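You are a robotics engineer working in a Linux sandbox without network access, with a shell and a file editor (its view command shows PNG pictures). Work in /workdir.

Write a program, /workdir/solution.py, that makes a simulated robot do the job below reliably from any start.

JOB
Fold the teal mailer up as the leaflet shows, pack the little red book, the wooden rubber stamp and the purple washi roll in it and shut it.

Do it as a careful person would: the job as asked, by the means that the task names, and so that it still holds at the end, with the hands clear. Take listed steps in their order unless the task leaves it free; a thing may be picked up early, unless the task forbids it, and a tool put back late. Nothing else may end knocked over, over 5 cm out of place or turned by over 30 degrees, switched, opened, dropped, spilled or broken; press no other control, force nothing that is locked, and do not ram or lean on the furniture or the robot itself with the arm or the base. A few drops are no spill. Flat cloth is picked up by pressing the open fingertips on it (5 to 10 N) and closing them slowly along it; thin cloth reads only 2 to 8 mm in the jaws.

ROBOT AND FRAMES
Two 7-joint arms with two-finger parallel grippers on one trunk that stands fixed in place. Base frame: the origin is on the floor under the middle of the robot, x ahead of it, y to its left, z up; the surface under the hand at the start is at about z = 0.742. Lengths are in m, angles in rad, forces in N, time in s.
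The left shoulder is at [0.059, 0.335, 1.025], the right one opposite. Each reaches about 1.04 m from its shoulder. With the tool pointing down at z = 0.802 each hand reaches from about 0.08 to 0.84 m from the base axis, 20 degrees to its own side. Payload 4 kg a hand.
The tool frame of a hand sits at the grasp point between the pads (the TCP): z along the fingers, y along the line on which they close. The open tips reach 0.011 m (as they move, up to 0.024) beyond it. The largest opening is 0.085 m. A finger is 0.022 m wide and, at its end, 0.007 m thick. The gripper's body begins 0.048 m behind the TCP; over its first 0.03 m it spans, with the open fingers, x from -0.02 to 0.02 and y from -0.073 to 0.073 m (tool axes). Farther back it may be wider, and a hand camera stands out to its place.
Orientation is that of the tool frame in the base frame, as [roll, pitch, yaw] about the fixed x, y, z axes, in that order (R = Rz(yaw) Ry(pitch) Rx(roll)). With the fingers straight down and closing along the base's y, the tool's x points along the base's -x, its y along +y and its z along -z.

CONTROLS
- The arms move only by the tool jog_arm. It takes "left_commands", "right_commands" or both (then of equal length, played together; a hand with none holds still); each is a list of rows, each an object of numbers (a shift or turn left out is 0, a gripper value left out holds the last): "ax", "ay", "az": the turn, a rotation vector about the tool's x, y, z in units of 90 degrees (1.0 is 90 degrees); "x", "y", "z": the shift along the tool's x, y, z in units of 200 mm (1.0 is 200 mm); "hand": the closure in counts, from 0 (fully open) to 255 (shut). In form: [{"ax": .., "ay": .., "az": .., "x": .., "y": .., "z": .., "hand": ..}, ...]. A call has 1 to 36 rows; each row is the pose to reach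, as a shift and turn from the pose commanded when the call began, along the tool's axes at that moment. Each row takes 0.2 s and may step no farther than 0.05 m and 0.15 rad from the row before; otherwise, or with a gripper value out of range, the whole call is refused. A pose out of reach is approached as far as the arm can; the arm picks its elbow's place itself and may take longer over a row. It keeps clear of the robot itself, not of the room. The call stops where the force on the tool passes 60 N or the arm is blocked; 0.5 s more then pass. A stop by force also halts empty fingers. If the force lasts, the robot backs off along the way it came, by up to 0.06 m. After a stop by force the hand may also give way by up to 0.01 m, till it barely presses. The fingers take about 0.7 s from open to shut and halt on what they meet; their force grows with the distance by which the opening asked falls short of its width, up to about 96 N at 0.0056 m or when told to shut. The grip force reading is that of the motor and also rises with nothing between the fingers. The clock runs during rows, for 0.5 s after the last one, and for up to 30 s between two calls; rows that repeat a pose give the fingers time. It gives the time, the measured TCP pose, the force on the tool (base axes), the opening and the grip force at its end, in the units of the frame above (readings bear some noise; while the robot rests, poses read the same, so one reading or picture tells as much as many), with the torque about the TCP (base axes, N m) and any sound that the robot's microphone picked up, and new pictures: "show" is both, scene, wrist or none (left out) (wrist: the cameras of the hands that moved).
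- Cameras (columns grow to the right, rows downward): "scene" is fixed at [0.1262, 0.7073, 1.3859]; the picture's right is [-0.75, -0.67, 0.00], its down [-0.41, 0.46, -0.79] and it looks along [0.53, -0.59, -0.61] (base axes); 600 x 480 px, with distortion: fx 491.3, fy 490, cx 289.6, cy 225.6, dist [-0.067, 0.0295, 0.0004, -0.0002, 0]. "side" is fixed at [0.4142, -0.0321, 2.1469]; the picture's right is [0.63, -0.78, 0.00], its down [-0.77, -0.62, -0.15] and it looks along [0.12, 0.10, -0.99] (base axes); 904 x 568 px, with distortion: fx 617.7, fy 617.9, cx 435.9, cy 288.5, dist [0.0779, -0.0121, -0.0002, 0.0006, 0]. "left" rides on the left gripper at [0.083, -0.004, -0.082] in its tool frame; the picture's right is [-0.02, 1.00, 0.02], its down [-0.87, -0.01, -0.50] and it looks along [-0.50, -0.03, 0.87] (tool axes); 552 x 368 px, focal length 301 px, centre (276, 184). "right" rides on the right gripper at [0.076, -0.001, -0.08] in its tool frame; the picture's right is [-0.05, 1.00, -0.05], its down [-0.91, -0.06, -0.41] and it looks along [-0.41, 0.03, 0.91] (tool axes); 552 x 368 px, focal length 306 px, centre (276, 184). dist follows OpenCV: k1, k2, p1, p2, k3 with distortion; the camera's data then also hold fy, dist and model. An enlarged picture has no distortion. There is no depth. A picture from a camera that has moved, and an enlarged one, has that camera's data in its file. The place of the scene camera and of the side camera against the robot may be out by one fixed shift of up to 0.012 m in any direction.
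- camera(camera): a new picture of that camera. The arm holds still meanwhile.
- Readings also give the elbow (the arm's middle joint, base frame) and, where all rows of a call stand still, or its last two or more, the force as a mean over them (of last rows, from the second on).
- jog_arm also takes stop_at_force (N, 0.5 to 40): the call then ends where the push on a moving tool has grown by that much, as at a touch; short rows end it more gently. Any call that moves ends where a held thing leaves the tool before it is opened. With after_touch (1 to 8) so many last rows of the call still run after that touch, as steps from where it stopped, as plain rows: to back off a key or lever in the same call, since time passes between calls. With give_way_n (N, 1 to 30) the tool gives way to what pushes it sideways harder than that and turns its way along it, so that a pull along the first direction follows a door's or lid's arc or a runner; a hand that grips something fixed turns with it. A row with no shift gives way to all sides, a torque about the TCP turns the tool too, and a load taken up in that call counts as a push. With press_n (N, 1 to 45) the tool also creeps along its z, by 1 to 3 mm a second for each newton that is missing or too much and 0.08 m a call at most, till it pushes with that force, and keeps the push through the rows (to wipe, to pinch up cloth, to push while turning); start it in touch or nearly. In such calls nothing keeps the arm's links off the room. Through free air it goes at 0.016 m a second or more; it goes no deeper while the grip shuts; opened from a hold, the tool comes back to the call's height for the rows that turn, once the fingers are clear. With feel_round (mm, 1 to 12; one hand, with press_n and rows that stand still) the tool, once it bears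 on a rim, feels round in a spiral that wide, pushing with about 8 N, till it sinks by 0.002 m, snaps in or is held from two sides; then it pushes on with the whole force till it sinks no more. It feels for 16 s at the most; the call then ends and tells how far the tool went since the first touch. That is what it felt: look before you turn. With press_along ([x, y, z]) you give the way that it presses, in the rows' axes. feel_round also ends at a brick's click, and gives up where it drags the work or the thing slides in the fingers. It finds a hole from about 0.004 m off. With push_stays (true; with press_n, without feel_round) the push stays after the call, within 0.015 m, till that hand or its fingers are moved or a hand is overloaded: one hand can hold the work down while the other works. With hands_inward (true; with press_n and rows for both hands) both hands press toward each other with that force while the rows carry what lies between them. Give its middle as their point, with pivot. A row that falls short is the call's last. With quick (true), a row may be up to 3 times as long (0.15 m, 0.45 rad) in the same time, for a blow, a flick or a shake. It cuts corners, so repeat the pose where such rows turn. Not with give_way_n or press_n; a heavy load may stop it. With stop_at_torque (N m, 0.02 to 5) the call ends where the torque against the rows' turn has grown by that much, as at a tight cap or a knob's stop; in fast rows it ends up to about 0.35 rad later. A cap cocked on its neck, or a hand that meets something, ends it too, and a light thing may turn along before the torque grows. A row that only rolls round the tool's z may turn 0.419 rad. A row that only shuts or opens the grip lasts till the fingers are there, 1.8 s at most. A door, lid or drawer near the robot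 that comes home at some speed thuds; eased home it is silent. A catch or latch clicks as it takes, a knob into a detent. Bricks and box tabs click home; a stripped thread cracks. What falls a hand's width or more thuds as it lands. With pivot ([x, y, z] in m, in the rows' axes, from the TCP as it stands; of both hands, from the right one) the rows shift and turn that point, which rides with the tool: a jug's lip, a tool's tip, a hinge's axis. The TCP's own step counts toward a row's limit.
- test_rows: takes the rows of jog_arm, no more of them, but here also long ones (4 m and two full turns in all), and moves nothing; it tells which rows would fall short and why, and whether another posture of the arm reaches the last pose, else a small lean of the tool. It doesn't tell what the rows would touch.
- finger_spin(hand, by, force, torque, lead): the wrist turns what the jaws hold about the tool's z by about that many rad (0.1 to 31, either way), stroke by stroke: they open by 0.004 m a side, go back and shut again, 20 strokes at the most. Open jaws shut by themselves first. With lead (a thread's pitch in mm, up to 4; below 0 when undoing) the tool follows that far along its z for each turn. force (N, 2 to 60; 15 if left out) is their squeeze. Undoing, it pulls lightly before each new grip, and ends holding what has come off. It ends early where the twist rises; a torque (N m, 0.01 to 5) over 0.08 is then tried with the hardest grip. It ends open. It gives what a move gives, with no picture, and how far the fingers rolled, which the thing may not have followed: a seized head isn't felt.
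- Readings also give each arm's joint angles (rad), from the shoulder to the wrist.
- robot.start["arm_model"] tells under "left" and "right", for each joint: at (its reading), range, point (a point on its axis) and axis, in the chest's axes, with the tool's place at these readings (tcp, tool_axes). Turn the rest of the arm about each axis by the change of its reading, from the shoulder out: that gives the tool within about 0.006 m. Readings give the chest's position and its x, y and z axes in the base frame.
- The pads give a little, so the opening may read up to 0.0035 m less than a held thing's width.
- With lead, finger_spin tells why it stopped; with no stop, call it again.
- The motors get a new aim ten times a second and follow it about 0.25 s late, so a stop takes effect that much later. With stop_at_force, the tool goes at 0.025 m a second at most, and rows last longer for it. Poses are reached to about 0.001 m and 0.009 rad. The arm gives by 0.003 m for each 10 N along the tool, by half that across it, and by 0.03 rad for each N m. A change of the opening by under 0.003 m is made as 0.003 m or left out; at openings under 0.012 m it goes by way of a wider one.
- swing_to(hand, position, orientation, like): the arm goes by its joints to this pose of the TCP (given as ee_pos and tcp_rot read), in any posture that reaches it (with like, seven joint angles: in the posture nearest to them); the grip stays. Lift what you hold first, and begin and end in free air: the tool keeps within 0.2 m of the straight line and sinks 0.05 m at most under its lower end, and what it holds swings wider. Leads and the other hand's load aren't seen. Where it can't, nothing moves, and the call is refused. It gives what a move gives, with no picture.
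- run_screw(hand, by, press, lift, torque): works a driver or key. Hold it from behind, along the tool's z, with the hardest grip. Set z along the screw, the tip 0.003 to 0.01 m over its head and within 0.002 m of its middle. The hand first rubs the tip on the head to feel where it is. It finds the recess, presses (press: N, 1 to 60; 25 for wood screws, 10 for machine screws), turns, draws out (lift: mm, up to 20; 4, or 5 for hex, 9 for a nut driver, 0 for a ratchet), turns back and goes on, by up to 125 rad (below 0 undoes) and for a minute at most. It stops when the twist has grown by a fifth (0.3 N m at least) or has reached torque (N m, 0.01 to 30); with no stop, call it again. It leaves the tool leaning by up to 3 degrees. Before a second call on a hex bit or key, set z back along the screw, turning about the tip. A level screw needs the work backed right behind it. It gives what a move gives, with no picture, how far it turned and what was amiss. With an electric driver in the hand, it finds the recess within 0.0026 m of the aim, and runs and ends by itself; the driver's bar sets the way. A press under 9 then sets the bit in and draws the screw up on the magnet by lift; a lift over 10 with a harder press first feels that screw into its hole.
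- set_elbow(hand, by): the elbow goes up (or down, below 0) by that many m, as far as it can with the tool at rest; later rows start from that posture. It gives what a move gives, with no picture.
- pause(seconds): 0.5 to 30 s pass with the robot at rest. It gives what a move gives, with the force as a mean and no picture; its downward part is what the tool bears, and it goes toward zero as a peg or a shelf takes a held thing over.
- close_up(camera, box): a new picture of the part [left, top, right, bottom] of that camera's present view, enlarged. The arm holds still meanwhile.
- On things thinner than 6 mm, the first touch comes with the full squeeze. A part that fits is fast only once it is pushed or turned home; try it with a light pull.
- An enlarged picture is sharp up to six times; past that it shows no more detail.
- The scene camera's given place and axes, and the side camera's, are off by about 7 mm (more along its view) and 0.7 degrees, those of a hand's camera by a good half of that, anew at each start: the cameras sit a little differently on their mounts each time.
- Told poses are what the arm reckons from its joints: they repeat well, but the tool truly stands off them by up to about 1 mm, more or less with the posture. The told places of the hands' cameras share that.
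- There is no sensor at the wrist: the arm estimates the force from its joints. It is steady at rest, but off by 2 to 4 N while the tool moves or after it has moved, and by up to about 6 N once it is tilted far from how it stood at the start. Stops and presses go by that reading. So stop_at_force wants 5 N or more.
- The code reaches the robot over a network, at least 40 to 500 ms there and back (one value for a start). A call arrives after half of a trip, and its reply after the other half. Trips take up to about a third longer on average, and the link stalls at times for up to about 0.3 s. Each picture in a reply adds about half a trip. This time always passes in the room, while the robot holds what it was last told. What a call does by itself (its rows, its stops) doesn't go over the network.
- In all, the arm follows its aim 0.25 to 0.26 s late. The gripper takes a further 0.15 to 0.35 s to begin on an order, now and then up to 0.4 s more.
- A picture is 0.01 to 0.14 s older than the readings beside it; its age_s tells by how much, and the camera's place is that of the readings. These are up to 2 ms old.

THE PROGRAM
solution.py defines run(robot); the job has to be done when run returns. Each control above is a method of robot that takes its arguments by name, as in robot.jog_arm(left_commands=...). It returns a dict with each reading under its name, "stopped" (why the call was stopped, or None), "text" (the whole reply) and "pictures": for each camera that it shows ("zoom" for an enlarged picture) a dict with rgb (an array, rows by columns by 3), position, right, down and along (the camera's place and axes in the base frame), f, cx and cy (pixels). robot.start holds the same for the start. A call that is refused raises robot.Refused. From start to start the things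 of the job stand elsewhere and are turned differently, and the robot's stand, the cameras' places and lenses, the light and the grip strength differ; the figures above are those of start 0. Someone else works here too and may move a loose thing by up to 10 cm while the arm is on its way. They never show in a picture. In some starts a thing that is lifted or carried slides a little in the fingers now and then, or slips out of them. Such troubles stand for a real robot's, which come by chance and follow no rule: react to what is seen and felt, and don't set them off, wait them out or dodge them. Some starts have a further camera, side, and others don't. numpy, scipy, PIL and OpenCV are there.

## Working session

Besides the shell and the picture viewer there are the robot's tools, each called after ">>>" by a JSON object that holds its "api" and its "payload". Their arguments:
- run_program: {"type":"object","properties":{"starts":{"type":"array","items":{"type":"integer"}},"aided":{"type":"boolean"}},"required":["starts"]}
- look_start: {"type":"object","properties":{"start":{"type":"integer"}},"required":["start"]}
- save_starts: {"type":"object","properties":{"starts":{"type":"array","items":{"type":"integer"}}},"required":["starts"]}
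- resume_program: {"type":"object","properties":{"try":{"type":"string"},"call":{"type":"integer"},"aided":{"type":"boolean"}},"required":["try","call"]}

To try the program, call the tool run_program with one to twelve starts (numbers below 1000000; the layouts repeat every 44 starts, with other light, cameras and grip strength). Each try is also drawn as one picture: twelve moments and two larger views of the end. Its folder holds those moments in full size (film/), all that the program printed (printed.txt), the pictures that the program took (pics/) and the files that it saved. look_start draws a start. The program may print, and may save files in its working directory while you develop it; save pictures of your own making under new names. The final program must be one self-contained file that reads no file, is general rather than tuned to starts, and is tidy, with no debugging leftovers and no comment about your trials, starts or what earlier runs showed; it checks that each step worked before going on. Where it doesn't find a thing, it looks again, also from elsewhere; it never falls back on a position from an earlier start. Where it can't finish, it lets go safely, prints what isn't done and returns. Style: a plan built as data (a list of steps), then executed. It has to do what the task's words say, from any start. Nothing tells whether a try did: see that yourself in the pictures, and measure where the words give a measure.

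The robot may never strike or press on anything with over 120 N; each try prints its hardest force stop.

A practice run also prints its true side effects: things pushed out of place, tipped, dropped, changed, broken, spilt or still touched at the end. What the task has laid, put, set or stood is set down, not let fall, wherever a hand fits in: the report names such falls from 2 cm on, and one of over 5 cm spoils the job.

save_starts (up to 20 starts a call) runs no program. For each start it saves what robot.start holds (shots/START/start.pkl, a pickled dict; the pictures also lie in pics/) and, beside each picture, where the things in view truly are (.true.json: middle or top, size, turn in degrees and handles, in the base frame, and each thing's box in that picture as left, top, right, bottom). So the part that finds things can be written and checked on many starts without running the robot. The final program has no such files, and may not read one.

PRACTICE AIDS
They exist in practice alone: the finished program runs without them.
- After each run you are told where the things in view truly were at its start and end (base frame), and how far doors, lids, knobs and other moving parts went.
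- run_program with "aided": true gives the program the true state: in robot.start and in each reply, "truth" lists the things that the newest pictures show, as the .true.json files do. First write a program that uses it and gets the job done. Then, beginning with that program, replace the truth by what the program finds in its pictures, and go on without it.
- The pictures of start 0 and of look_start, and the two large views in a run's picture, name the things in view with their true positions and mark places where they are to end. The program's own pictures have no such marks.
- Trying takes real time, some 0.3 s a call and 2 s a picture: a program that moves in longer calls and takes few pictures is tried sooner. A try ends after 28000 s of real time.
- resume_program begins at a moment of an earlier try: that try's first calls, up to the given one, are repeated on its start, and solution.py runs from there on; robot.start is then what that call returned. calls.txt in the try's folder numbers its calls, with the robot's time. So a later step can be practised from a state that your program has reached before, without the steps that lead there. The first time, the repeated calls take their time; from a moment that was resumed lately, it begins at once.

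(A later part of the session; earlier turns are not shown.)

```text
truly, at the start (base frame, m): teal mailer middle [0.397, 0.23, 0.745], turned -97.0 degrees; little red book middle [0.55, -0.203, 0.757], turned -171.0 degrees; teal mailer inside top [0.401, 0.229, 0.746], turned -97.0 degrees; wooden rubber stamp middle [0.405, -0.202, 0.758], turned -96.0 degrees; purple washi roll middle [0.476, -0.214, 0.757], turned -24.0 degrees; order board middle [0.474, -0.206, 0.75], turned -82.0 degrees; teal mailer back wall middle [0.492, 0.218, 0.745], turned to -0.0 degrees (shut 90.0, open 0.0); teal mailer left back ear middle [0.504, 0.339, 0.745], turned to 0.0 degrees (shut 90.0, open 0.0); teal mailer lid middle [0.585, 0.207, 0.745], turned to -0.0 degrees (shut 90.0, open 0.0); teal mailer left lid wing middle [0.598, 0.321, 0.745], turned to 0.0 degrees (shut 90.0, open 0.0); teal mailer left outer wall middle [0.412, 0.364, 0.745], turned to -0.0 degrees (shut 90.0, open 0.0); teal mailer right back ear middle [0.476, 0.098, 0.745], turned to 0.0 degrees (shut 90.0, open 0.0); teal mailer left wall top middle [0.417, 0.403, 0.745], turned to 0.0 degrees (shut 90.0, open 0.0); teal mailer right lid wing middle [0.571, 0.094, 0.745], turned to 0.0 degrees (shut 90.0, open 0.0); teal mailer right outer wall middle [0.381, 0.095, 0.745], turned to -0.0 degrees (shut 90.0, open 0.0); teal mailer front wall middle [0.302, 0.241, 0.745], turned to 0.0 degrees (shut 90.0, open 0.0)
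truly, at the end (base frame, m): teal mailer middle [0.5, 0.199, 0.745], turned -89.0 degrees; little red book middle [0.503, 0.248, 0.754], turned -2.0 degrees; teal mailer inside top [0.504, 0.199, 0.746], turned -89.0 degrees; wooden rubber stamp middle [0.475, 0.171, 0.755], turned -89.0 degrees; purple washi roll middle [0.529, 0.17, 0.754], turned 12.0 degrees; teal mailer left wall top middle [0.498, 0.294, 0.818], turned to 87.7 degrees (shut 90.0, open 0.0); teal mailer right wall top middle [0.502, 0.104, 0.818], turned to 87.5 degrees (shut 90.0, open 0.0); teal mailer left lid wing middle [0.5, 0.285, 0.788], turned to 91.6 degrees (shut 90.0, open 0.0); teal mailer lid middle [0.5, 0.199, 0.815], turned to 91.5 degrees (shut 90.0, open 0.0); teal mailer left front ear middle [0.465, 0.293, 0.78], turned to 89.5 degrees (shut 90.0, open 0.0); teal mailer right back ear middle [0.534, 0.104, 0.78], turned to 89.5 degrees (shut 90.0, open 0.0); teal mailer left inner wall middle [0.498, 0.29, 0.782], turned to 91.7 degrees (shut 90.0, open 0.0); teal mailer left outer wall middle [0.498, 0.297, 0.782], turned to 89.6 degrees (shut 90.0, open 0.0); teal mailer right outer wall middle [0.502, 0.1, 0.782], turned to 89.6 degrees (shut 90.0, open 0.0); teal mailer right lid wing middle [0.503, 0.114, 0.788], turned to 94.2 degrees (shut 90.0, open 0.0); teal mailer left back ear middle [0.53, 0.295, 0.78], turned to 89.6 degrees (shut 90.0, open 0.0)
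truly, parts that move: teal mailer back wall turns from 90 (shut) to 0 (open) degrees: -0 at the start, -0 to 163.3 on the way, 90.8 at the end; teal mailer left back ear turns from 90 (shut) to 0 (open) degrees: 0 at the start, -78.8 to 164.8 on the way, 89.6 at the end; teal mailer lid turns from 90 (shut) to 0 (open) degrees: -0 at the start, -26.7 to 91.5 on the way, 91.5 at the end; teal mailer left lid wing turns from 90 (shut) to 0 (open) degrees: 0 at the start, 0 to 157.2 on the way, 91.6 at the end; teal mailer left outer wall turns from 90 (shut) to 0 (open) degrees: -0 at the start, -0 to 90.4 on the way, 89.6 at the end; teal mailer right back ear turns from 90 (shut) to 0 (open) degrees: 0 at the start, -78.8 to 164.4 on the way, 89.5 at the end; teal mailer left wall top turns from 90 (shut) to 0 (open) degrees: 0 at the start, 0 to 99 on the way, 87.7 at the end; teal mailer right lid wing turns from 90 (shut) to 0 (open) degrees: 0 at the start, 0 to 160.8 on the way, 94.2 at the end
The mailer is folded, packed and shut.

start 164: the program ran to its end; ended at 742 s after 388 calls; force stops 0; side effects: none; picture: runs/055_start164/film.png
truly, at the start (base frame, m): teal mailer middle [0.384, 0.321, 0.748], turned -76.0 degrees; little red book middle [0.528, -0.076, 0.76], turned 138.0 degrees; teal mailer inside top [0.388, 0.322, 0.749], turned -76.0 degrees; wooden rubber stamp middle [0.449, -0.054, 0.761], turned 78.0 degrees; purple washi roll middle [0.382, -0.074, 0.761], turned 116.0 degrees; teal mailer back wall middle [0.477, 0.344, 0.748], turned to -0.0 degrees (shut 90.0, open 0.0); teal mailer lid middle [0.568, 0.366, 0.748], turned to -0.0 degrees (shut 90.0, open 0.0); teal mailer right back ear middle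 [0.504, 0.225, 0.748], turned to 0.0 degrees (shut 90.0, open 0.0); teal mailer left back ear middle [0.446, 0.461, 0.748], turned to 0.0 degrees (shut 90.0, open 0.0); teal mailer right lid wing middle [0.595, 0.255, 0.748], turned to 0.0 degrees (shut 90.0, open 0.0); teal mailer left lid wing middle [0.54, 0.477, 0.748], turned to 0.0 degrees (shut 90.0, open 0.0); teal mailer tuck flap middle [0.655, 0.388, 0.748], turned to -0.0 degrees (shut 90.0, open 0.0); order board middle [0.452, -0.067, 0.753], turned -90.0 degrees; teal mailer right outer wall middle [0.416, 0.19, 0.748], turned to -0.0 degrees (shut 90.0, open 0.0); teal mailer left outer wall middle [0.351, 0.452, 0.748], turned to -0.0 degrees (shut 90.0, open 0.0); teal mailer right wall top middle [0.426, 0.151, 0.748], turned to 0.0 degrees (shut 90.0, open 0.0)
truly, at the end (base frame, m): teal mailer middle [0.506, 0.225, 0.748], turned -90.0 degrees; little red book middle [0.507, 0.268, 0.757], turned 178.0 degrees; teal mailer inside top [0.51, 0.225, 0.749], turned -90.0 degrees; wooden rubber stamp middle [0.478, 0.199, 0.758], turned 90.0 degrees; purple washi roll middle [0.531, 0.196, 0.758], turned 146.0 degrees; teal mailer left wall top middle [0.505, 0.32, 0.821], turned to 87.2 degrees (shut 90.0, open 0.0); teal mailer right wall top middle [0.506, 0.13, 0.821], turned to 87.3 degrees (shut 90.0, open 0.0); teal mailer left lid wing middle [0.507, 0.311, 0.791], turned to 92.9 degrees (shut 90.0, open 0.0); teal mailer lid middle [0.506, 0.225, 0.819], turned to 91.4 degrees (shut 90.0, open 0.0); teal mailer left front ear middle [0.473, 0.32, 0.783], turned to 89.5 degrees (shut 90.0, open 0.0); teal mailer right back ear middle [0.538, 0.13, 0.783], turned to 89.5 degrees (shut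 90.0, open 0.0); teal mailer left inner wall middle [0.505, 0.317, 0.785], turned to 92.2 degrees (shut 90.0, open 0.0); teal mailer left outer wall middle [0.505, 0.324, 0.785], turned to 89.6 degrees (shut 90.0, open 0.0); teal mailer right outer wall middle [0.506, 0.127, 0.785], turned to 89.6 degrees (shut 90.0, open 0.0); teal mailer right lid wing middle [0.507, 0.14, 0.791], turned to 93.8 degrees (shut 90.0, open 0.0); teal mailer left back ear middle [0.537, 0.32, 0.783], turned to 89.5 degrees (shut 90.0, open 0.0)
truly, parts that move: teal mailer back wall turns from 90 (shut) to 0 (open) degrees: -0 at the start, -0 to 163.1 on the way, 90.9 at the end; teal mailer lid turns from 90 (shut) to 0 (open) degrees: -0 at the start, -26.4 to 91.5 on the way, 91.4 at the end; teal mailer right back ear turns from 90 (shut) to 0 (open) degrees: 0 at the start, -78.8 to 164.4 on the way, 89.5 at the end; teal mailer left back ear turns from 90 (shut) to 0 (open) degrees: 0 at the start, -78.8 to 166.8 on the way, 89.5 at the end; teal mailer right lid wing turns from 90 (shut) to 0 (open) degrees: 0 at the start, 0 to 160.2 on the way, 93.8 at the end; teal mailer left lid wing turns from 90 (shut) to 0 (open) degrees: 0 at the start, 0 to 162.3 on the way, 92.9 at the end; teal mailer tuck flap turns from 90 (shut) to 0 (open) degrees: -0 at the start, -0.1 to 123.5 on the way, 88.3 at the end; teal mailer right outer wall turns from 90 (shut) to 0 (open) degrees: -0 at the start, -0 to 90.4 on the way, 89.6 at the end
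The mailer is folded, packed and shut.

start 183: the program ran to its end; ended at 874 s after 405 calls; force stops 0; side effects: none; picture: runs/055_start183/film.png
truly, at the start (base frame, m): teal mailer middle [0.412, 0.214, 0.746], turned -77.0 degrees; little red book middle [0.519, -0.209, 0.759], turned 142.0 degrees; teal mailer inside top [0.415, 0.214, 0.748], turned -77.0 degrees; wooden rubber stamp middle [0.43, -0.226, 0.759], turned 111.0 degrees; purple washi roll middle [0.345, -0.231, 0.759], turned -171.0 degrees; order board middle [0.439, -0.217, 0.752], turned -94.0 degrees; teal mailer back wall middle [0.505, 0.235, 0.746], turned to -0.0 degrees (shut 90.0, open 0.0); teal mailer right back ear middle [0.531, 0.117, 0.746], turned to 0.0 degrees (shut 90.0, open 0.0); teal mailer lid middle [0.596, 0.257, 0.746], turned to -0.0 degrees (shut 90.0, open 0.0); teal mailer right lid wing middle [0.622, 0.145, 0.746], turned to 0.0 degrees (shut 90.0, open 0.0); teal mailer right outer wall middle [0.442, 0.082, 0.746], turned to -0.0 degrees (shut 90.0, open 0.0); teal mailer right inner wall middle [0.46, 0.005, 0.746], turned to 0.0 degrees (shut 90.0, open 0.0); teal mailer left back ear middle [0.475, 0.353, 0.746], turned to 0.0 degrees (shut 90.0, open 0.0); teal mailer right wall top middle [0.451, 0.043, 0.746], turned to 0.0 degrees (shut 90.0, open 0.0); teal mailer left lid wing middle [0.57, 0.368, 0.746], turned to 0.0 degrees (shut 90.0, open 0.0); teal mailer left outer wall middle [0.381, 0.345, 0.746], turned to -0.0 degrees (shut 90.0, open 0.0)
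truly, at the end (base frame, m): teal mailer middle [0.515, 0.198, 0.746], turned -90.0 degrees; little red book middle [0.517, 0.249, 0.756], turned 178.0 degrees; teal mailer inside top [0.519, 0.198, 0.748], turned -90.0 degrees; wooden rubber stamp middle [0.487, 0.174, 0.756], turned -90.0 degrees; purple washi roll middle [0.542, 0.168, 0.756], turned -140.0 degrees; teal mailer left wall top middle [0.514, 0.293, 0.819], turned to 87.1 degrees (shut 90.0, open 0.0); teal mailer right wall top middle [0.515, 0.103, 0.819], turned to 89.8 degrees (shut 90.0, open 0.0); teal mailer left lid wing middle [0.516, 0.283, 0.79], turned to 94.4 degrees (shut 90.0, open 0.0); teal mailer lid middle [0.515, 0.198, 0.817], turned to 91.4 degrees (shut 90.0, open 0.0); teal mailer right back ear middle [0.547, 0.103, 0.781], turned to 89.5 degrees (shut 90.0, open 0.0); teal mailer left front ear middle [0.482, 0.293, 0.782], turned to 89.6 degrees (shut 90.0, open 0.0); teal mailer left inner wall middle [0.514, 0.29, 0.784], turned to 92.4 degrees (shut 90.0, open 0.0); teal mailer left outer wall middle [0.514, 0.297, 0.783], turned to 89.6 degrees (shut 90.0, open 0.0); teal mailer right outer wall middle [0.515, 0.1, 0.783], turned to 89.6 degrees (shut 90.0, open 0.0); teal mailer right lid wing middle [0.517, 0.114, 0.79], turned to 95.1 degrees (shut 90.0, open 0.0); teal mailer left back ear middle [0.546, 0.293, 0.781], turned to 89.5 degrees (shut 90.0, open 0.0)
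truly, parts that move: teal mailer back wall turns from 90 (shut) to 0 (open) degrees: -0 at the start, -0 to 161.5 on the way, 90.9 at the end; teal mailer right back ear turns from 90 (shut) to 0 (open) degrees: 0 at the start, -71.9 to 164.3 on the way, 89.5 at the end; teal mailer lid turns from 90 (shut) to 0 (open) degrees: -0 at the start, -23.3 to 91.5 on the way, 91.4 at the end; teal mailer right lid wing turns from 90 (shut) to 0 (open) degrees: 0 at the start, 0 to 162.1 on the way, 95.1 at the end; teal mailer right outer wall turns from 90 (shut) to 0 (open) degrees: -0 at the start, -0 to 90.4 on the way, 89.6 at the end; teal mailer right inner wall turns from 90 (shut) to 0 (open) degrees: 0 at the start, 0 to 103.2 on the way, 89.6 at the end; teal mailer left back ear turns from 90 (shut) to 0 (open) degrees: 0 at the start, -71.9 to 166.5 on the way, 89.5 at the end; teal mailer right wall top turns from 90 (shut) to 0 (open) degrees: 0 at the start, 0 to 99.1 on the way, 89.8 at the end
The mailer is folded, packed and shut.

start 165: the program ran to its end; ended at 770 s after 398 calls; force stops 0; side effects: none; picture: runs/055_start165/film.png
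truly, at the start (base frame, m): teal mailer middle [0.356, 0.245, 0.742], turned -74.0 degrees; little red book middle [0.342, -0.292, 0.755], turned -105.0 degrees; teal mailer inside top [0.36, 0.246, 0.744], turned -74.0 degrees; wooden rubber stamp middle [0.348, -0.203, 0.756], turned 76.0 degrees; purple washi roll middle [0.331, -0.11, 0.755], turned 81.0 degrees; teal mailer lid middle [0.539, 0.295, 0.742], turned to -0.0 degrees (shut 90.0, open 0.0); teal mailer left lid wing middle [0.508, 0.405, 0.742], turned to 0.0 degrees (shut 90.0, open 0.0); teal mailer tuck flap middle [0.626, 0.32, 0.742], turned to -0.0 degrees (shut 90.0, open 0.0); teal mailer back wall middle [0.449, 0.27, 0.742], turned to -0.0 degrees (shut 90.0, open 0.0); teal mailer left back ear middle [0.414, 0.387, 0.742], turned to 0.0 degrees (shut 90.0, open 0.0); teal mailer right lid wing middle [0.569, 0.185, 0.742], turned to 0.0 degrees (shut 90.0, open 0.0); teal mailer right back ear middle [0.48, 0.153, 0.742], turned to 0.0 degrees (shut 90.0, open 0.0); folded red t-shirt middle [0.579, -0.34, 0.771]; teal mailer left outer wall middle [0.32, 0.375, 0.742], turned to -0.0 degrees (shut 90.0, open 0.0); folded red t-shirt middle [0.58, -0.331, 0.751]; teal mailer left wall top middle [0.309, 0.413, 0.742], turned to 0.0 degrees (shut 90.0, open 0.0)
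truly, at the end (base frame, m): teal mailer middle [0.492, 0.198, 0.742], turned -90.0 degrees; little red book middle [0.497, 0.247, 0.751], turned 178.0 degrees; teal mailer inside top [0.496, 0.198, 0.744], turned -90.0 degrees; wooden rubber stamp middle [0.465, 0.17, 0.752], turned 90.0 degrees; purple washi roll middle [0.519, 0.167, 0.752], turned 170.0 degrees; teal mailer left wall top middle [0.492, 0.293, 0.815], turned to 87.7 degrees (shut 90.0, open 0.0); teal mailer right wall top middle [0.492, 0.102, 0.815], turned to 87.4 degrees (shut 90.0, open 0.0); teal mailer left lid wing middle [0.494, 0.283, 0.786], turned to 93.8 degrees (shut 90.0, open 0.0); teal mailer lid middle [0.493, 0.198, 0.813], turned to 91.5 degrees (shut 90.0, open 0.0); teal mailer left front ear middle [0.46, 0.293, 0.778], turned to 89.5 degrees (shut 90.0, open 0.0); teal mailer right back ear middle [0.524, 0.103, 0.777], turned to 89.5 degrees (shut 90.0, open 0.0); teal mailer left inner wall middle [0.492, 0.289, 0.78], turned to 91.7 degrees (shut 90.0, open 0.0); teal mailer left outer wall middle [0.492, 0.296, 0.779], turned to 89.6 degrees (shut 90.0, open 0.0); teal mailer right outer wall middle [0.492, 0.099, 0.779], turned to 89.6 degrees (shut 90.0, open 0.0); teal mailer left back ear middle [0.524, 0.293, 0.777], turned to 89.5 degrees (shut 90.0, open 0.0); teal mailer right lid wing middle [0.494, 0.113, 0.786], turned to 95.0 degrees (shut 90.0, open 0.0)
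truly, parts that move: teal mailer lid turns from 90 (shut) to 0 (open) degrees: -0 at the start, -26.5 to 91.5 on the way, 91.5 at the end; teal mailer left lid wing turns from 90 (shut) to 0 (open) degrees: 0 at the start, 0 to 160.1 on the way, 93.8 at the end; teal mailer tuck flap turns from 90 (shut) to 0 (open) degrees: -0 at the start, -0.1 to 115.1 on the way, 88.1 at the end; teal mailer back wall turns from 90 (shut) to 0 (open) degrees: -0 at the start, -0 to 163.2 on the way, 90.8 at the end; teal mailer left back ear turns from 90 (shut) to 0 (open) degrees: 0 at the start, -78.8 to 166.1 on the way, 89.5 at the end; teal mailer right lid wing turns from 90 (shut) to 0 (open) degrees: 0 at the start, 0 to 162.3 on the way, 95 at the end; teal mailer right back ear turns from 90 (shut) to 0 (open) degrees: 0 at the start, -78.8 to 164.6 on the way, 89.5 at the end; teal mailer left outer wall turns from 90 (shut) to 0 (open) degrees: -0 at the start, -0 to 90.4 on the way, 89.6 at the end
The mailer is folded, packed and shut.
```

```bash
cd /workdir && ls && wc -l solution.py && cmp solution.py dev/final_055.py && echo same && ls runs | tail -15
```

```text
__pycache__
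dev
pics
runs
shots
solution.py
src
start0
1728 solution.py
same
054_start150
054_start176
054_start69
055_start157
055_start161
055_start162
055_start164
055_start165
055_start182
055_start183
055_start186
055_start188
055_start194
055_start197
055_start220
```

>>> {"api": "run_program", "payload": {"starts": [34,35,36,37,38,39,40,41,42,43]}}

```text
start 34: the program ran to its end; ended at 561 s after 301 calls; force stops 0; side effects: none; picture: runs/056_start34/film.png
truly, at the start (base frame, m): teal mailer middle [0.469, 0.221, 0.75], turned -127.0 degrees; little red book middle [0.473, -0.264, 0.762], turned 17.0 degrees; teal mailer inside top [0.472, 0.218, 0.751], turned -127.0 degrees; wooden rubber stamp middle [0.384, -0.26, 0.763], turned 79.0 degrees; purple washi roll middle [0.304, -0.265, 0.762], turned 114.0 degrees; order board middle [0.404, -0.259, 0.756], turned -96.0 degrees; teal mailer right outer wall middle [0.388, 0.112, 0.75], turned to -0.0 degrees (shut 90.0, open 0.0); teal mailer right front ear middle [0.321, 0.18, 0.75], turned to -0.0 degrees (shut 90.0, open 0.0); teal mailer front wall middle [0.392, 0.278, 0.75], turned to 0.0 degrees (shut 90.0, open 0.0); teal mailer right wall top middle [0.364, 0.081, 0.75], turned to 0.0 degrees (shut 90.0, open 0.0); teal mailer right back ear middle [0.471, 0.067, 0.75], turned to 0.0 degrees (shut 90.0, open 0.0); teal mailer back wall middle [0.545, 0.163, 0.75], turned to -0.0 degrees (shut 90.0, open 0.0); teal mailer right inner wall middle [0.34, 0.049, 0.75], turned to 0.0 degrees (shut 90.0, open 0.0); folded red t-shirt middle [0.616, -0.505, 0.778]; teal mailer right lid wing middle [0.552, 0.016, 0.75], turned to 0.0 degrees (shut 90.0, open 0.0); teal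 mailer left outer wall middle [0.55, 0.329, 0.75], turned to -0.0 degrees (shut 90.0, open 0.0)
truly, at the end (base frame, m): teal mailer middle [0.492, 0.201, 0.75], turned -90.0 degrees; little red book middle [0.497, 0.245, 0.759], turned 177.0 degrees; teal mailer inside top [0.496, 0.201, 0.751], turned -90.0 degrees; wooden rubber stamp middle [0.468, 0.173, 0.76], turned 91.0 degrees; purple washi roll middle [0.304, -0.265, 0.762], turned 114.0 degrees; teal mailer left lid wing middle [0.56, 0.315, 0.879], turned to -0.0 degrees (shut 90.0, open 0.0); order board middle [0.404, -0.259, 0.756], turned -96.0 degrees; teal mailer left wall top middle [0.491, 0.296, 0.823], turned to 88.2 degrees (shut 90.0, open 0.0); teal mailer left outer wall middle [0.491, 0.299, 0.787], turned to 89.6 degrees (shut 90.0, open 0.0); teal mailer left inner wall middle [0.491, 0.292, 0.787], turned to 91.3 degrees (shut 90.0, open 0.0); teal mailer left back ear middle [0.524, 0.296, 0.785], turned to 89.5 degrees (shut 90.0, open 0.0); teal mailer left front ear middle [0.458, 0.296, 0.785], turned to 89.5 degrees (shut 90.0, open 0.0); teal mailer tuck flap middle [0.575, 0.201, 0.969], turned to 0.6 degrees (shut 90.0, open 0.0); teal mailer lid middle [0.561, 0.201, 0.88], turned to -8.5 degrees (shut 90.0, open 0.0); teal mailer back wall middle [0.551, 0.201, 0.786], turned to 89.4 degrees (shut 90.0, open 0.0); teal mailer front wall middle [0.432, 0.2, 0.786], turned to 89.4 degrees (shut 90.0, open 0.0)
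truly, parts that move: teal mailer right outer wall turns from 90 (shut) to 0 (open) degrees: -0 at the start, -0 to 90.3 on the way, 89.6 at the end; teal mailer right front ear turns from 90 (shut) to 0 (open) degrees: -0 at the start, -78.9 to 171.9 on the way, 89.5 at the end; teal mailer front wall turns from 90 (shut) to 0 (open) degrees: 0 at the start, 0 to 161.7 on the way, 89.4 at the end; teal mailer right wall top turns from 90 (shut) to 0 (open) degrees: 0 at the start, -0.4 to 98.9 on the way, 85.5 at the end; teal mailer right back ear turns from 90 (shut) to 0 (open) degrees: 0 at the start, -78.8 to 164.2 on the way, 89.5 at the end; teal mailer back wall turns from 90 (shut) to 0 (open) degrees: -0 at the start, -0 to 163.3 on the way, 89.4 at the end; teal mailer right inner wall turns from 90 (shut) to 0 (open) degrees: 0 at the start, 0 to 110 on the way, 93.9 at the end; teal mailer right lid wing turns from 90 (shut) to 0 (open) degrees: 0 at the start, 0 to 0.2 on the way, 0.2 at the end
Could not pack the washi roll: a move fell short: out of reach.
Not done: pack the washi roll; take hold of the lid; fold the right wing in; change hands; fold the left wing in; fold the tuck flap in; change hands; tuck the flap in; press the lid home.

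start 35: the program ran to its end; ended at 792 s after 398 calls; force stops 0; side effects: none; picture: runs/056_start35/film.png
truly, at the start (base frame, m): teal mailer middle [0.543, 0.266, 0.748], turned -67.0 degrees; little red book middle [0.573, -0.141, 0.76], turned 39.0 degrees; teal mailer inside top [0.547, 0.268, 0.749], turned -67.0 degrees; wooden rubber stamp middle [0.488, -0.132, 0.761], turned -106.0 degrees; purple washi roll middle [0.38, -0.152, 0.761], turned 32.0 degrees; order board middle [0.486, -0.148, 0.753], turned -91.0 degrees; folded red t-shirt middle [0.617, -0.344, 0.776]; teal mailer front wall middle [0.456, 0.228, 0.748], turned to 0.0 degrees (shut 90.0, open 0.0); folded red t-shirt middle [0.623, -0.337, 0.756]; teal mailer right front ear middle [0.505, 0.118, 0.748], turned to -0.0 degrees (shut 90.0, open 0.0); teal mailer left front ear middle [0.408, 0.34, 0.748], turned to -0.0 degrees (shut 90.0, open 0.0); teal mailer right outer wall middle [0.597, 0.143, 0.748], turned to -0.0 degrees (shut 90.0, open 0.0); teal mailer left outer wall middle [0.489, 0.39, 0.748], turned to -0.0 degrees (shut 90.0, open 0.0); teal mailer right wall top middle [0.613, 0.106, 0.748], turned to 0.0 degrees (shut 90.0, open 0.0); teal mailer left wall top middle [0.473, 0.427, 0.748], turned to 0.0 degrees (shut 90.0, open 0.0); teal mailer back wall middle [0.631, 0.305, 0.748], turned to -0.0 degrees (shut 90.0, open 0.0)
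truly, at the end (base frame, m): teal mailer middle [0.497, 0.201, 0.748], turned -91.0 degrees; little red book middle [0.499, 0.25, 0.757], turned 177.0 degrees; wooden rubber stamp middle [0.472, 0.176, 0.758], turned -91.0 degrees; purple washi roll middle [0.524, 0.174, 0.758], turned 63.0 degrees; teal mailer left wall top middle [0.498, 0.296, 0.821], turned to 87.2 degrees (shut 90.0, open 0.0); teal mailer right wall top middle [0.495, 0.106, 0.821], turned to 88.4 degrees (shut 90.0, open 0.0); teal mailer left lid wing middle [0.5, 0.287, 0.791], turned to 92.6 degrees (shut 90.0, open 0.0); teal mailer right back ear middle [0.527, 0.106, 0.782], turned to 89.5 degrees (shut 90.0, open 0.0); teal mailer lid middle [0.497, 0.201, 0.818], turned to 91.5 degrees (shut 90.0, open 0.0); teal mailer left front ear middle [0.466, 0.297, 0.783], turned to 89.5 degrees (shut 90.0, open 0.0); teal mailer left inner wall middle [0.498, 0.293, 0.785], turned to 92.3 degrees (shut 90.0, open 0.0); teal mailer left outer wall middle [0.498, 0.3, 0.784], turned to 89.6 degrees (shut 90.0, open 0.0); teal mailer right outer wall middle [0.495, 0.103, 0.784], turned to 89.6 degrees (shut 90.0, open 0.0); teal mailer right lid wing middle [0.497, 0.116, 0.791], turned to 93.2 degrees (shut 90.0, open 0.0); teal mailer right inner wall middle [0.495, 0.11, 0.785], turned to 91.1 degrees (shut 90.0, open 0.0); teal mailer left back ear middle [0.53, 0.296, 0.782], turned to 89.5 degrees (shut 90.0, open 0.0)
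truly, parts that move: teal mailer front wall turns from 90 (shut) to 0 (open) degrees: 0 at the start, 0 to 161.4 on the way, 89.4 at the end; teal mailer right front ear turns from 90 (shut) to 0 (open) degrees: -0 at the start, -78.5 to 172 on the way, 89.5 at the end; teal mailer left front ear turns from 90 (shut) to 0 (open) degrees: -0 at the start, -78.5 to 171.3 on the way, 89.5 at the end; teal mailer right outer wall turns from 90 (shut) to 0 (open) degrees: -0 at the start, -0 to 90.4 on the way, 89.6 at the end; teal mailer left outer wall turns from 90 (shut) to 0 (open) degrees: -0 at the start, -0 to 90.4 on the way, 89.6 at the end; teal mailer right wall top turns from 90 (shut) to 0 (open) degrees: 0 at the start, -0.3 to 99.1 on the way, 88.4 at the end; teal mailer left wall top turns from 90 (shut) to 0 (open) degrees: 0 at the start, 0 to 99.1 on the way, 87.2 at the end; teal mailer back wall turns from 90 (shut) to 0 (open) degrees: -0 at the start, -0 to 163.1 on the way, 90.8 at the end
The mailer is folded, packed and shut.

start 36: the program ran to its end; ended at 697 s after 383 calls; force stops 0; side effects: none; picture: runs/056_start36/film.png
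truly, at the start (base frame, m): teal mailer middle [0.425, 0.148, 0.733], turned -70.0 degrees; little red book middle [0.572, -0.268, 0.746], turned -108.0 degrees; teal mailer inside top [0.429, 0.15, 0.735], turned -70.0 degrees; wooden rubber stamp middle [0.465, -0.249, 0.747], turned -175.0 degrees; purple washi roll middle [0.374, -0.232, 0.746], turned -85.0 degrees; order board middle [0.475, -0.25, 0.739], turned -91.0 degrees; folded red t-shirt middle [0.676, -0.45, 0.762]; teal mailer right outer wall middle [0.471, 0.021, 0.733], turned to -0.0 degrees (shut 90.0, open 0.0); teal mailer back wall middle [0.515, 0.181, 0.733], turned to -0.0 degrees (shut 90.0, open 0.0); teal mailer front wall middle [0.336, 0.116, 0.733], turned to 0.0 degrees (shut 90.0, open 0.0); teal mailer right back ear middle [0.555, 0.066, 0.733], turned to 0.0 degrees (shut 90.0, open 0.0); teal mailer right front ear middle [0.378, 0.002, 0.733], turned to -0.0 degrees (shut 90.0, open 0.0); teal mailer right wall top middle [0.485, -0.016, 0.733], turned to 0.0 degrees (shut 90.0, open 0.0); folded red t-shirt middle [0.683, -0.445, 0.742]; teal mailer right inner wall middle [0.498, -0.053, 0.733], turned to 0.0 degrees (shut 90.0, open 0.0); teal mailer left outer wall middle [0.38, 0.275, 0.733], turned to -0.0 degrees (shut 90.0, open 0.0)
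truly, at the end (base frame, m): teal mailer middle [0.496, 0.2, 0.733], turned -89.0 degrees; little red book middle [0.497, 0.247, 0.742], turned -179.0 degrees; teal mailer inside top [0.5, 0.2, 0.735], turned -89.0 degrees; wooden rubber stamp middle [0.472, 0.171, 0.743], turned -89.0 degrees; purple washi roll middle [0.525, 0.17, 0.742], turned -55.0 degrees; teal mailer left wall top middle [0.495, 0.295, 0.807], turned to 88.4 degrees (shut 90.0, open 0.0); teal mailer right wall top middle [0.498, 0.104, 0.807], turned to 87.3 degrees (shut 90.0, open 0.0); teal mailer left lid wing middle [0.497, 0.285, 0.777], turned to 93.1 degrees (shut 90.0, open 0.0); teal mailer lid middle [0.497, 0.2, 0.804], turned to 91.5 degrees (shut 90.0, open 0.0); teal mailer right back ear middle [0.53, 0.105, 0.768], turned to 89.5 degrees (shut 90.0, open 0.0); teal mailer left front ear middle [0.462, 0.294, 0.769], turned to 89.5 degrees (shut 90.0, open 0.0); teal mailer left inner wall middle [0.495, 0.291, 0.771], turned to 91.1 degrees (shut 90.0, open 0.0); teal mailer left outer wall middle [0.495, 0.298, 0.77], turned to 89.6 degrees (shut 90.0, open 0.0); teal mailer right outer wall middle [0.498, 0.101, 0.77], turned to 89.6 degrees (shut 90.0, open 0.0); teal mailer right lid wing middle [0.499, 0.115, 0.777], turned to 94.1 degrees (shut 90.0, open 0.0); teal mailer right inner wall middle [0.498, 0.108, 0.771], turned to 92.1 degrees (shut 90.0, open 0.0)
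truly, parts that move: teal mailer right outer wall turns from 90 (shut) to 0 (open) degrees: -0 at the start, -0 to 90.3 on the way, 89.6 at the end; teal mailer back wall turns from 90 (shut) to 0 (open) degrees: -0 at the start, -0 to 163.2 on the way, 90.8 at the end; teal mailer front wall turns from 90 (shut) to 0 (open) degrees: 0 at the start, 0 to 161.7 on the way, 89.4 at the end; teal mailer right back ear turns from 90 (shut) to 0 (open) degrees: 0 at the start, -78.8 to 163 on the way, 89.5 at the end; teal mailer right front ear turns from 90 (shut) to 0 (open) degrees: -0 at the start, -78.9 to 171.4 on the way, 89.6 at the end; teal mailer right wall top turns from 90 (shut) to 0 (open) degrees: 0 at the start, -0.4 to 98.7 on the way, 87.3 at the end; teal mailer right inner wall turns from 90 (shut) to 0 (open) degrees: 0 at the start, 0 to 107.1 on the way, 92.1 at the end; teal mailer left outer wall turns from 90 (shut) to 0 (open) degrees: -0 at the start, -0 to 90.4 on the way, 89.6 at the end
The mailer is folded, packed and shut.

start 37: the program ran to its end; ended at 558 s after 255 calls; force stops 0; side effects: none; picture: runs/056_start37/film.png
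truly, at the start (base frame, m): teal mailer middle [0.389, 0.376, 0.738], turned -75.0 degrees; little red book middle [0.59, -0.016, 0.75], turned 92.0 degrees; teal mailer inside top [0.393, 0.377, 0.739], turned -75.0 degrees; wooden rubber stamp middle [0.494, -0.039, 0.751], turned -95.0 degrees; purple washi roll middle [0.414, -0.028, 0.75], turned -152.0 degrees; order board middle [0.502, -0.025, 0.743], turned -80.0 degrees; teal mailer right inner wall middle [0.443, 0.169, 0.738], turned to 0.0 degrees (shut 90.0, open 0.0); teal mailer back wall middle [0.481, 0.4, 0.738], turned to -0.0 degrees (shut 90.0, open 0.0); teal mailer lid middle [0.572, 0.424, 0.738], turned to -0.0 degrees (shut 90.0, open 0.0); teal mailer left back ear middle [0.449, 0.517, 0.738], turned to 0.0 degrees (shut 90.0, open 0.0); teal mailer right wall top middle [0.433, 0.207, 0.738], turned to 0.0 degrees (shut 90.0, open 0.0); teal mailer right back ear middle [0.51, 0.282, 0.738], turned to 0.0 degrees (shut 90.0, open 0.0); teal mailer left lid wing middle [0.543, 0.534, 0.738], turned to 0.0 degrees (shut 90.0, open 0.0); teal mailer left outer wall middle [0.355, 0.506, 0.738], turned to -0.0 degrees (shut 90.0, open 0.0); teal mailer right front ear middle [0.328, 0.235, 0.738], turned to -0.0 degrees (shut 90.0, open 0.0); teal mailer right lid wing middle [0.601, 0.313, 0.738], turned to 0.0 degrees (shut 90.0, open 0.0)
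truly, at the end (base frame, m): teal mailer middle [0.492, 0.267, 0.738], turned -90.0 degrees; little red book middle [0.486, 0.276, 0.747], turned 0.0 degrees; teal mailer inside top [0.496, 0.267, 0.739], turned -90.0 degrees; wooden rubber stamp middle [0.494, -0.039, 0.751], turned -95.0 degrees; purple washi roll middle [0.414, -0.028, 0.75], turned -152.0 degrees; teal mailer lid middle [0.569, 0.267, 0.865], turned to -19.1 degrees (shut 90.0, open 0.0); teal mailer left wall top middle [0.493, 0.363, 0.811], turned to 86.4 degrees (shut 90.0, open 0.0); teal mailer front wall middle [0.433, 0.268, 0.774], turned to 89.4 degrees (shut 90.0, open 0.0); teal mailer right wall top middle [0.491, 0.172, 0.811], turned to 86.5 degrees (shut 90.0, open 0.0); teal mailer tuck flap middle [0.598, 0.267, 0.951], turned to 0.5 degrees (shut 90.0, open 0.0); teal mailer back wall middle [0.551, 0.267, 0.774], turned to 90.3 degrees (shut 90.0, open 0.0); teal mailer left lid wing middle [0.57, 0.381, 0.865], turned to -0.0 degrees (shut 90.0, open 0.0); teal mailer left inner wall middle [0.493, 0.359, 0.775], turned to 93.0 degrees (shut 90.0, open 0.0); teal mailer left front ear middle [0.46, 0.363, 0.773], turned to 89.5 degrees (shut 90.0, open 0.0); teal mailer left outer wall middle [0.493, 0.366, 0.774], turned to 89.6 degrees (shut 90.0, open 0.0); teal mailer right lid wing middle [0.568, 0.153, 0.865], turned to 0.2 degrees (shut 90.0, open 0.0)
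truly, parts that move: teal mailer right inner wall turns from 90 (shut) to 0 (open) degrees: 0 at the start, 0 to 109.5 on the way, 92.9 at the end; teal mailer back wall turns from 90 (shut) to 0 (open) degrees: -0 at the start, -0 to 163 on the way, 90.3 at the end; teal mailer lid turns from 90 (shut) to 0 (open) degrees: -0 at the start, -39.1 to 28.7 on the way, -19.1 at the end; teal mailer left back ear turns from 90 (shut) to 0 (open) degrees: 0 at the start, -78.8 to 166.1 on the way, 89.5 at the end; teal mailer right wall top turns from 90 (shut) to 0 (open) degrees: 0 at the start, -0.3 to 98.9 on the way, 86.5 at the end; teal mailer right back ear turns from 90 (shut) to 0 (open) degrees: 0 at the start, -78.8 to 162.7 on the way, 89.5 at the end; teal mailer left lid wing turns from 90 (shut) to 0 (open) degrees: 0 at the start, 0 to 5.3 on the way, -0 at the end; teal mailer left outer wall turns from 90 (shut) to 0 (open) degrees: -0 at the start, -0 to 90.4 on the way, 89.6 at the end
Could not pack the book: a move fell short: out of reach.
Not done: pack the book; pack the stamp; pack the washi roll; take hold of the lid; fold the right wing in; change hands; fold the left wing in; fold the tuck flap in; change hands; tuck the flap in; press the lid home.

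start 38: the program ran to its end; ended at 721 s after 386 calls; force stops 0; side effects: none; picture: runs/056_start38/film.png
truly, at the start (base frame, m): teal mailer middle [0.541, 0.262, 0.739], turned -67.0 degrees; little red book middle [0.592, -0.136, 0.752], turned -62.0 degrees; teal mailer inside top [0.545, 0.264, 0.741], turned -67.0 degrees; wooden rubber stamp middle [0.492, -0.171, 0.752], turned -49.0 degrees; purple washi roll middle [0.422, -0.12, 0.752], turned 176.0 degrees; teal mailer front wall middle [0.453, 0.225, 0.739], turned to 0.0 degrees (shut 90.0, open 0.0); teal mailer left front ear middle [0.407, 0.337, 0.739], turned to -0.0 degrees (shut 90.0, open 0.0); teal mailer right front ear middle [0.502, 0.113, 0.739], turned to -0.0 degrees (shut 90.0, open 0.0); teal mailer left outer wall middle [0.488, 0.386, 0.739], turned to -0.0 degrees (shut 90.0, open 0.0); teal mailer right outer wall middle [0.594, 0.138, 0.739], turned to -0.0 degrees (shut 90.0, open 0.0); teal mailer back wall middle [0.629, 0.299, 0.739], turned to -0.0 degrees (shut 90.0, open 0.0); teal mailer left wall top middle [0.472, 0.423, 0.739], turned to 0.0 degrees (shut 90.0, open 0.0); teal mailer right wall top middle [0.609, 0.101, 0.739], turned to 0.0 degrees (shut 90.0, open 0.0); teal mailer left back ear middle [0.58, 0.411, 0.739], turned to 0.0 degrees (shut 90.0, open 0.0); teal mailer right back ear middle [0.675, 0.187, 0.739], turned to 0.0 degrees (shut 90.0, open 0.0); teal mailer left inner wall middle [0.457, 0.459, 0.739], turned to 0.0 degrees (shut 90.0, open 0.0)
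truly, at the end (base frame, m): teal mailer middle [0.497, 0.203, 0.739], turned -90.0 degrees; little red book middle [0.5, 0.245, 0.749], turned 0.0 degrees; teal mailer inside top [0.501, 0.203, 0.741], turned -90.0 degrees; wooden rubber stamp middle [0.474, 0.176, 0.749], turned 91.0 degrees; purple washi roll middle [0.526, 0.173, 0.749], turned -153.0 degrees; teal mailer left wall top middle [0.496, 0.298, 0.812], turned to 87.6 degrees (shut 90.0, open 0.0); teal mailer right wall top middle [0.498, 0.108, 0.812], turned to 87.5 degrees (shut 90.0, open 0.0); teal mailer left lid wing middle [0.498, 0.288, 0.783], turned to 92.6 degrees (shut 90.0, open 0.0); teal mailer right back ear middle [0.53, 0.108, 0.774], turned to 89.5 degrees (shut 90.0, open 0.0); teal mailer lid middle [0.498, 0.203, 0.81], turned to 91.5 degrees (shut 90.0, open 0.0); teal mailer left front ear middle [0.463, 0.298, 0.775], turned to 89.5 degrees (shut 90.0, open 0.0); teal mailer left inner wall middle [0.496, 0.294, 0.777], turned to 91.9 degrees (shut 90.0, open 0.0); teal mailer left outer wall middle [0.496, 0.301, 0.776], turned to 89.6 degrees (shut 90.0, open 0.0); teal mailer right outer wall middle [0.498, 0.104, 0.776], turned to 89.6 degrees (shut 90.0, open 0.0); teal mailer right lid wing middle [0.5, 0.118, 0.783], turned to 94.4 degrees (shut 90.0, open 0.0); teal mailer right inner wall middle [0.498, 0.111, 0.777], turned to 91.9 degrees (shut 90.0, open 0.0)
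truly, parts that move: teal mailer front wall turns from 90 (shut) to 0 (open) degrees: 0 at the start, 0 to 161.6 on the way, 89.4 at the end; teal mailer left front ear turns from 90 (shut) to 0 (open) degrees: -0 at the start, -78.9 to 171.1 on the way, 89.5 at the end; teal mailer right front ear turns from 90 (shut) to 0 (open) degrees: -0 at the start, -78.9 to 171.9 on the way, 89.5 at the end; teal mailer left outer wall turns from 90 (shut) to 0 (open) degrees: -0 at the start, -0 to 90.4 on the way, 89.6 at the end; teal mailer right outer wall turns from 90 (shut) to 0 (open) degrees: -0 at the start, -0 to 90.3 on the way, 89.6 at the end; teal mailer back wall turns from 90 (shut) to 0 (open) degrees: -0 at the start, -0 to 163.1 on the way, 90.8 at the end; teal mailer left wall top turns from 90 (shut) to 0 (open) degrees: 0 at the start, 0 to 99 on the way, 87.6 at the end; teal mailer right wall top turns from 90 (shut) to 0 (open) degrees: 0 at the start, -0.4 to 98.6 on the way, 87.5 at the end
The mailer is folded, packed and shut.

start 39: the program ran to its end; ended at 815 s after 399 calls; force stops 0; side effects: none; picture: runs/056_start39/film.png
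truly, at the start (base frame, m): teal mailer middle [0.426, 0.213, 0.733], turned -51.0 degrees; little red book middle [0.566, -0.169, 0.746], turned -66.0 degrees; teal mailer inside top [0.429, 0.215, 0.735], turned -51.0 degrees; wooden rubber stamp middle [0.497, -0.191, 0.746], turned -137.0 degrees; purple washi roll middle [0.39, -0.175, 0.746], turned 169.0 degrees; order board middle [0.494, -0.179, 0.739], turned -83.0 degrees; teal mailer back wall middle [0.5, 0.273, 0.733], turned to -0.0 degrees (shut 90.0, open 0.0); teal mailer right back ear middle [0.576, 0.179, 0.733], turned to 0.0 degrees (shut 90.0, open 0.0); teal mailer right outer wall middle [0.511, 0.108, 0.733], turned to -0.0 degrees (shut 90.0, open 0.0); teal mailer lid middle [0.572, 0.333, 0.733], turned to -0.0 degrees (shut 90.0, open 0.0); teal mailer right wall top middle [0.537, 0.078, 0.733], turned to 0.0 degrees (shut 90.0, open 0.0); teal mailer right lid wing middle [0.645, 0.244, 0.733], turned to 0.0 degrees (shut 90.0, open 0.0); teal mailer front wall middle [0.352, 0.152, 0.733], turned to 0.0 degrees (shut 90.0, open 0.0); teal mailer left back ear middle [0.422, 0.366, 0.733], turned to 0.0 degrees (shut 90.0, open 0.0); teal mailer right front ear middle [0.43, 0.059, 0.733], turned to -0.0 degrees (shut 90.0, open 0.0); teal mailer left outer wall middle [0.34, 0.317, 0.733], turned to -0.0 degrees (shut 90.0, open 0.0)
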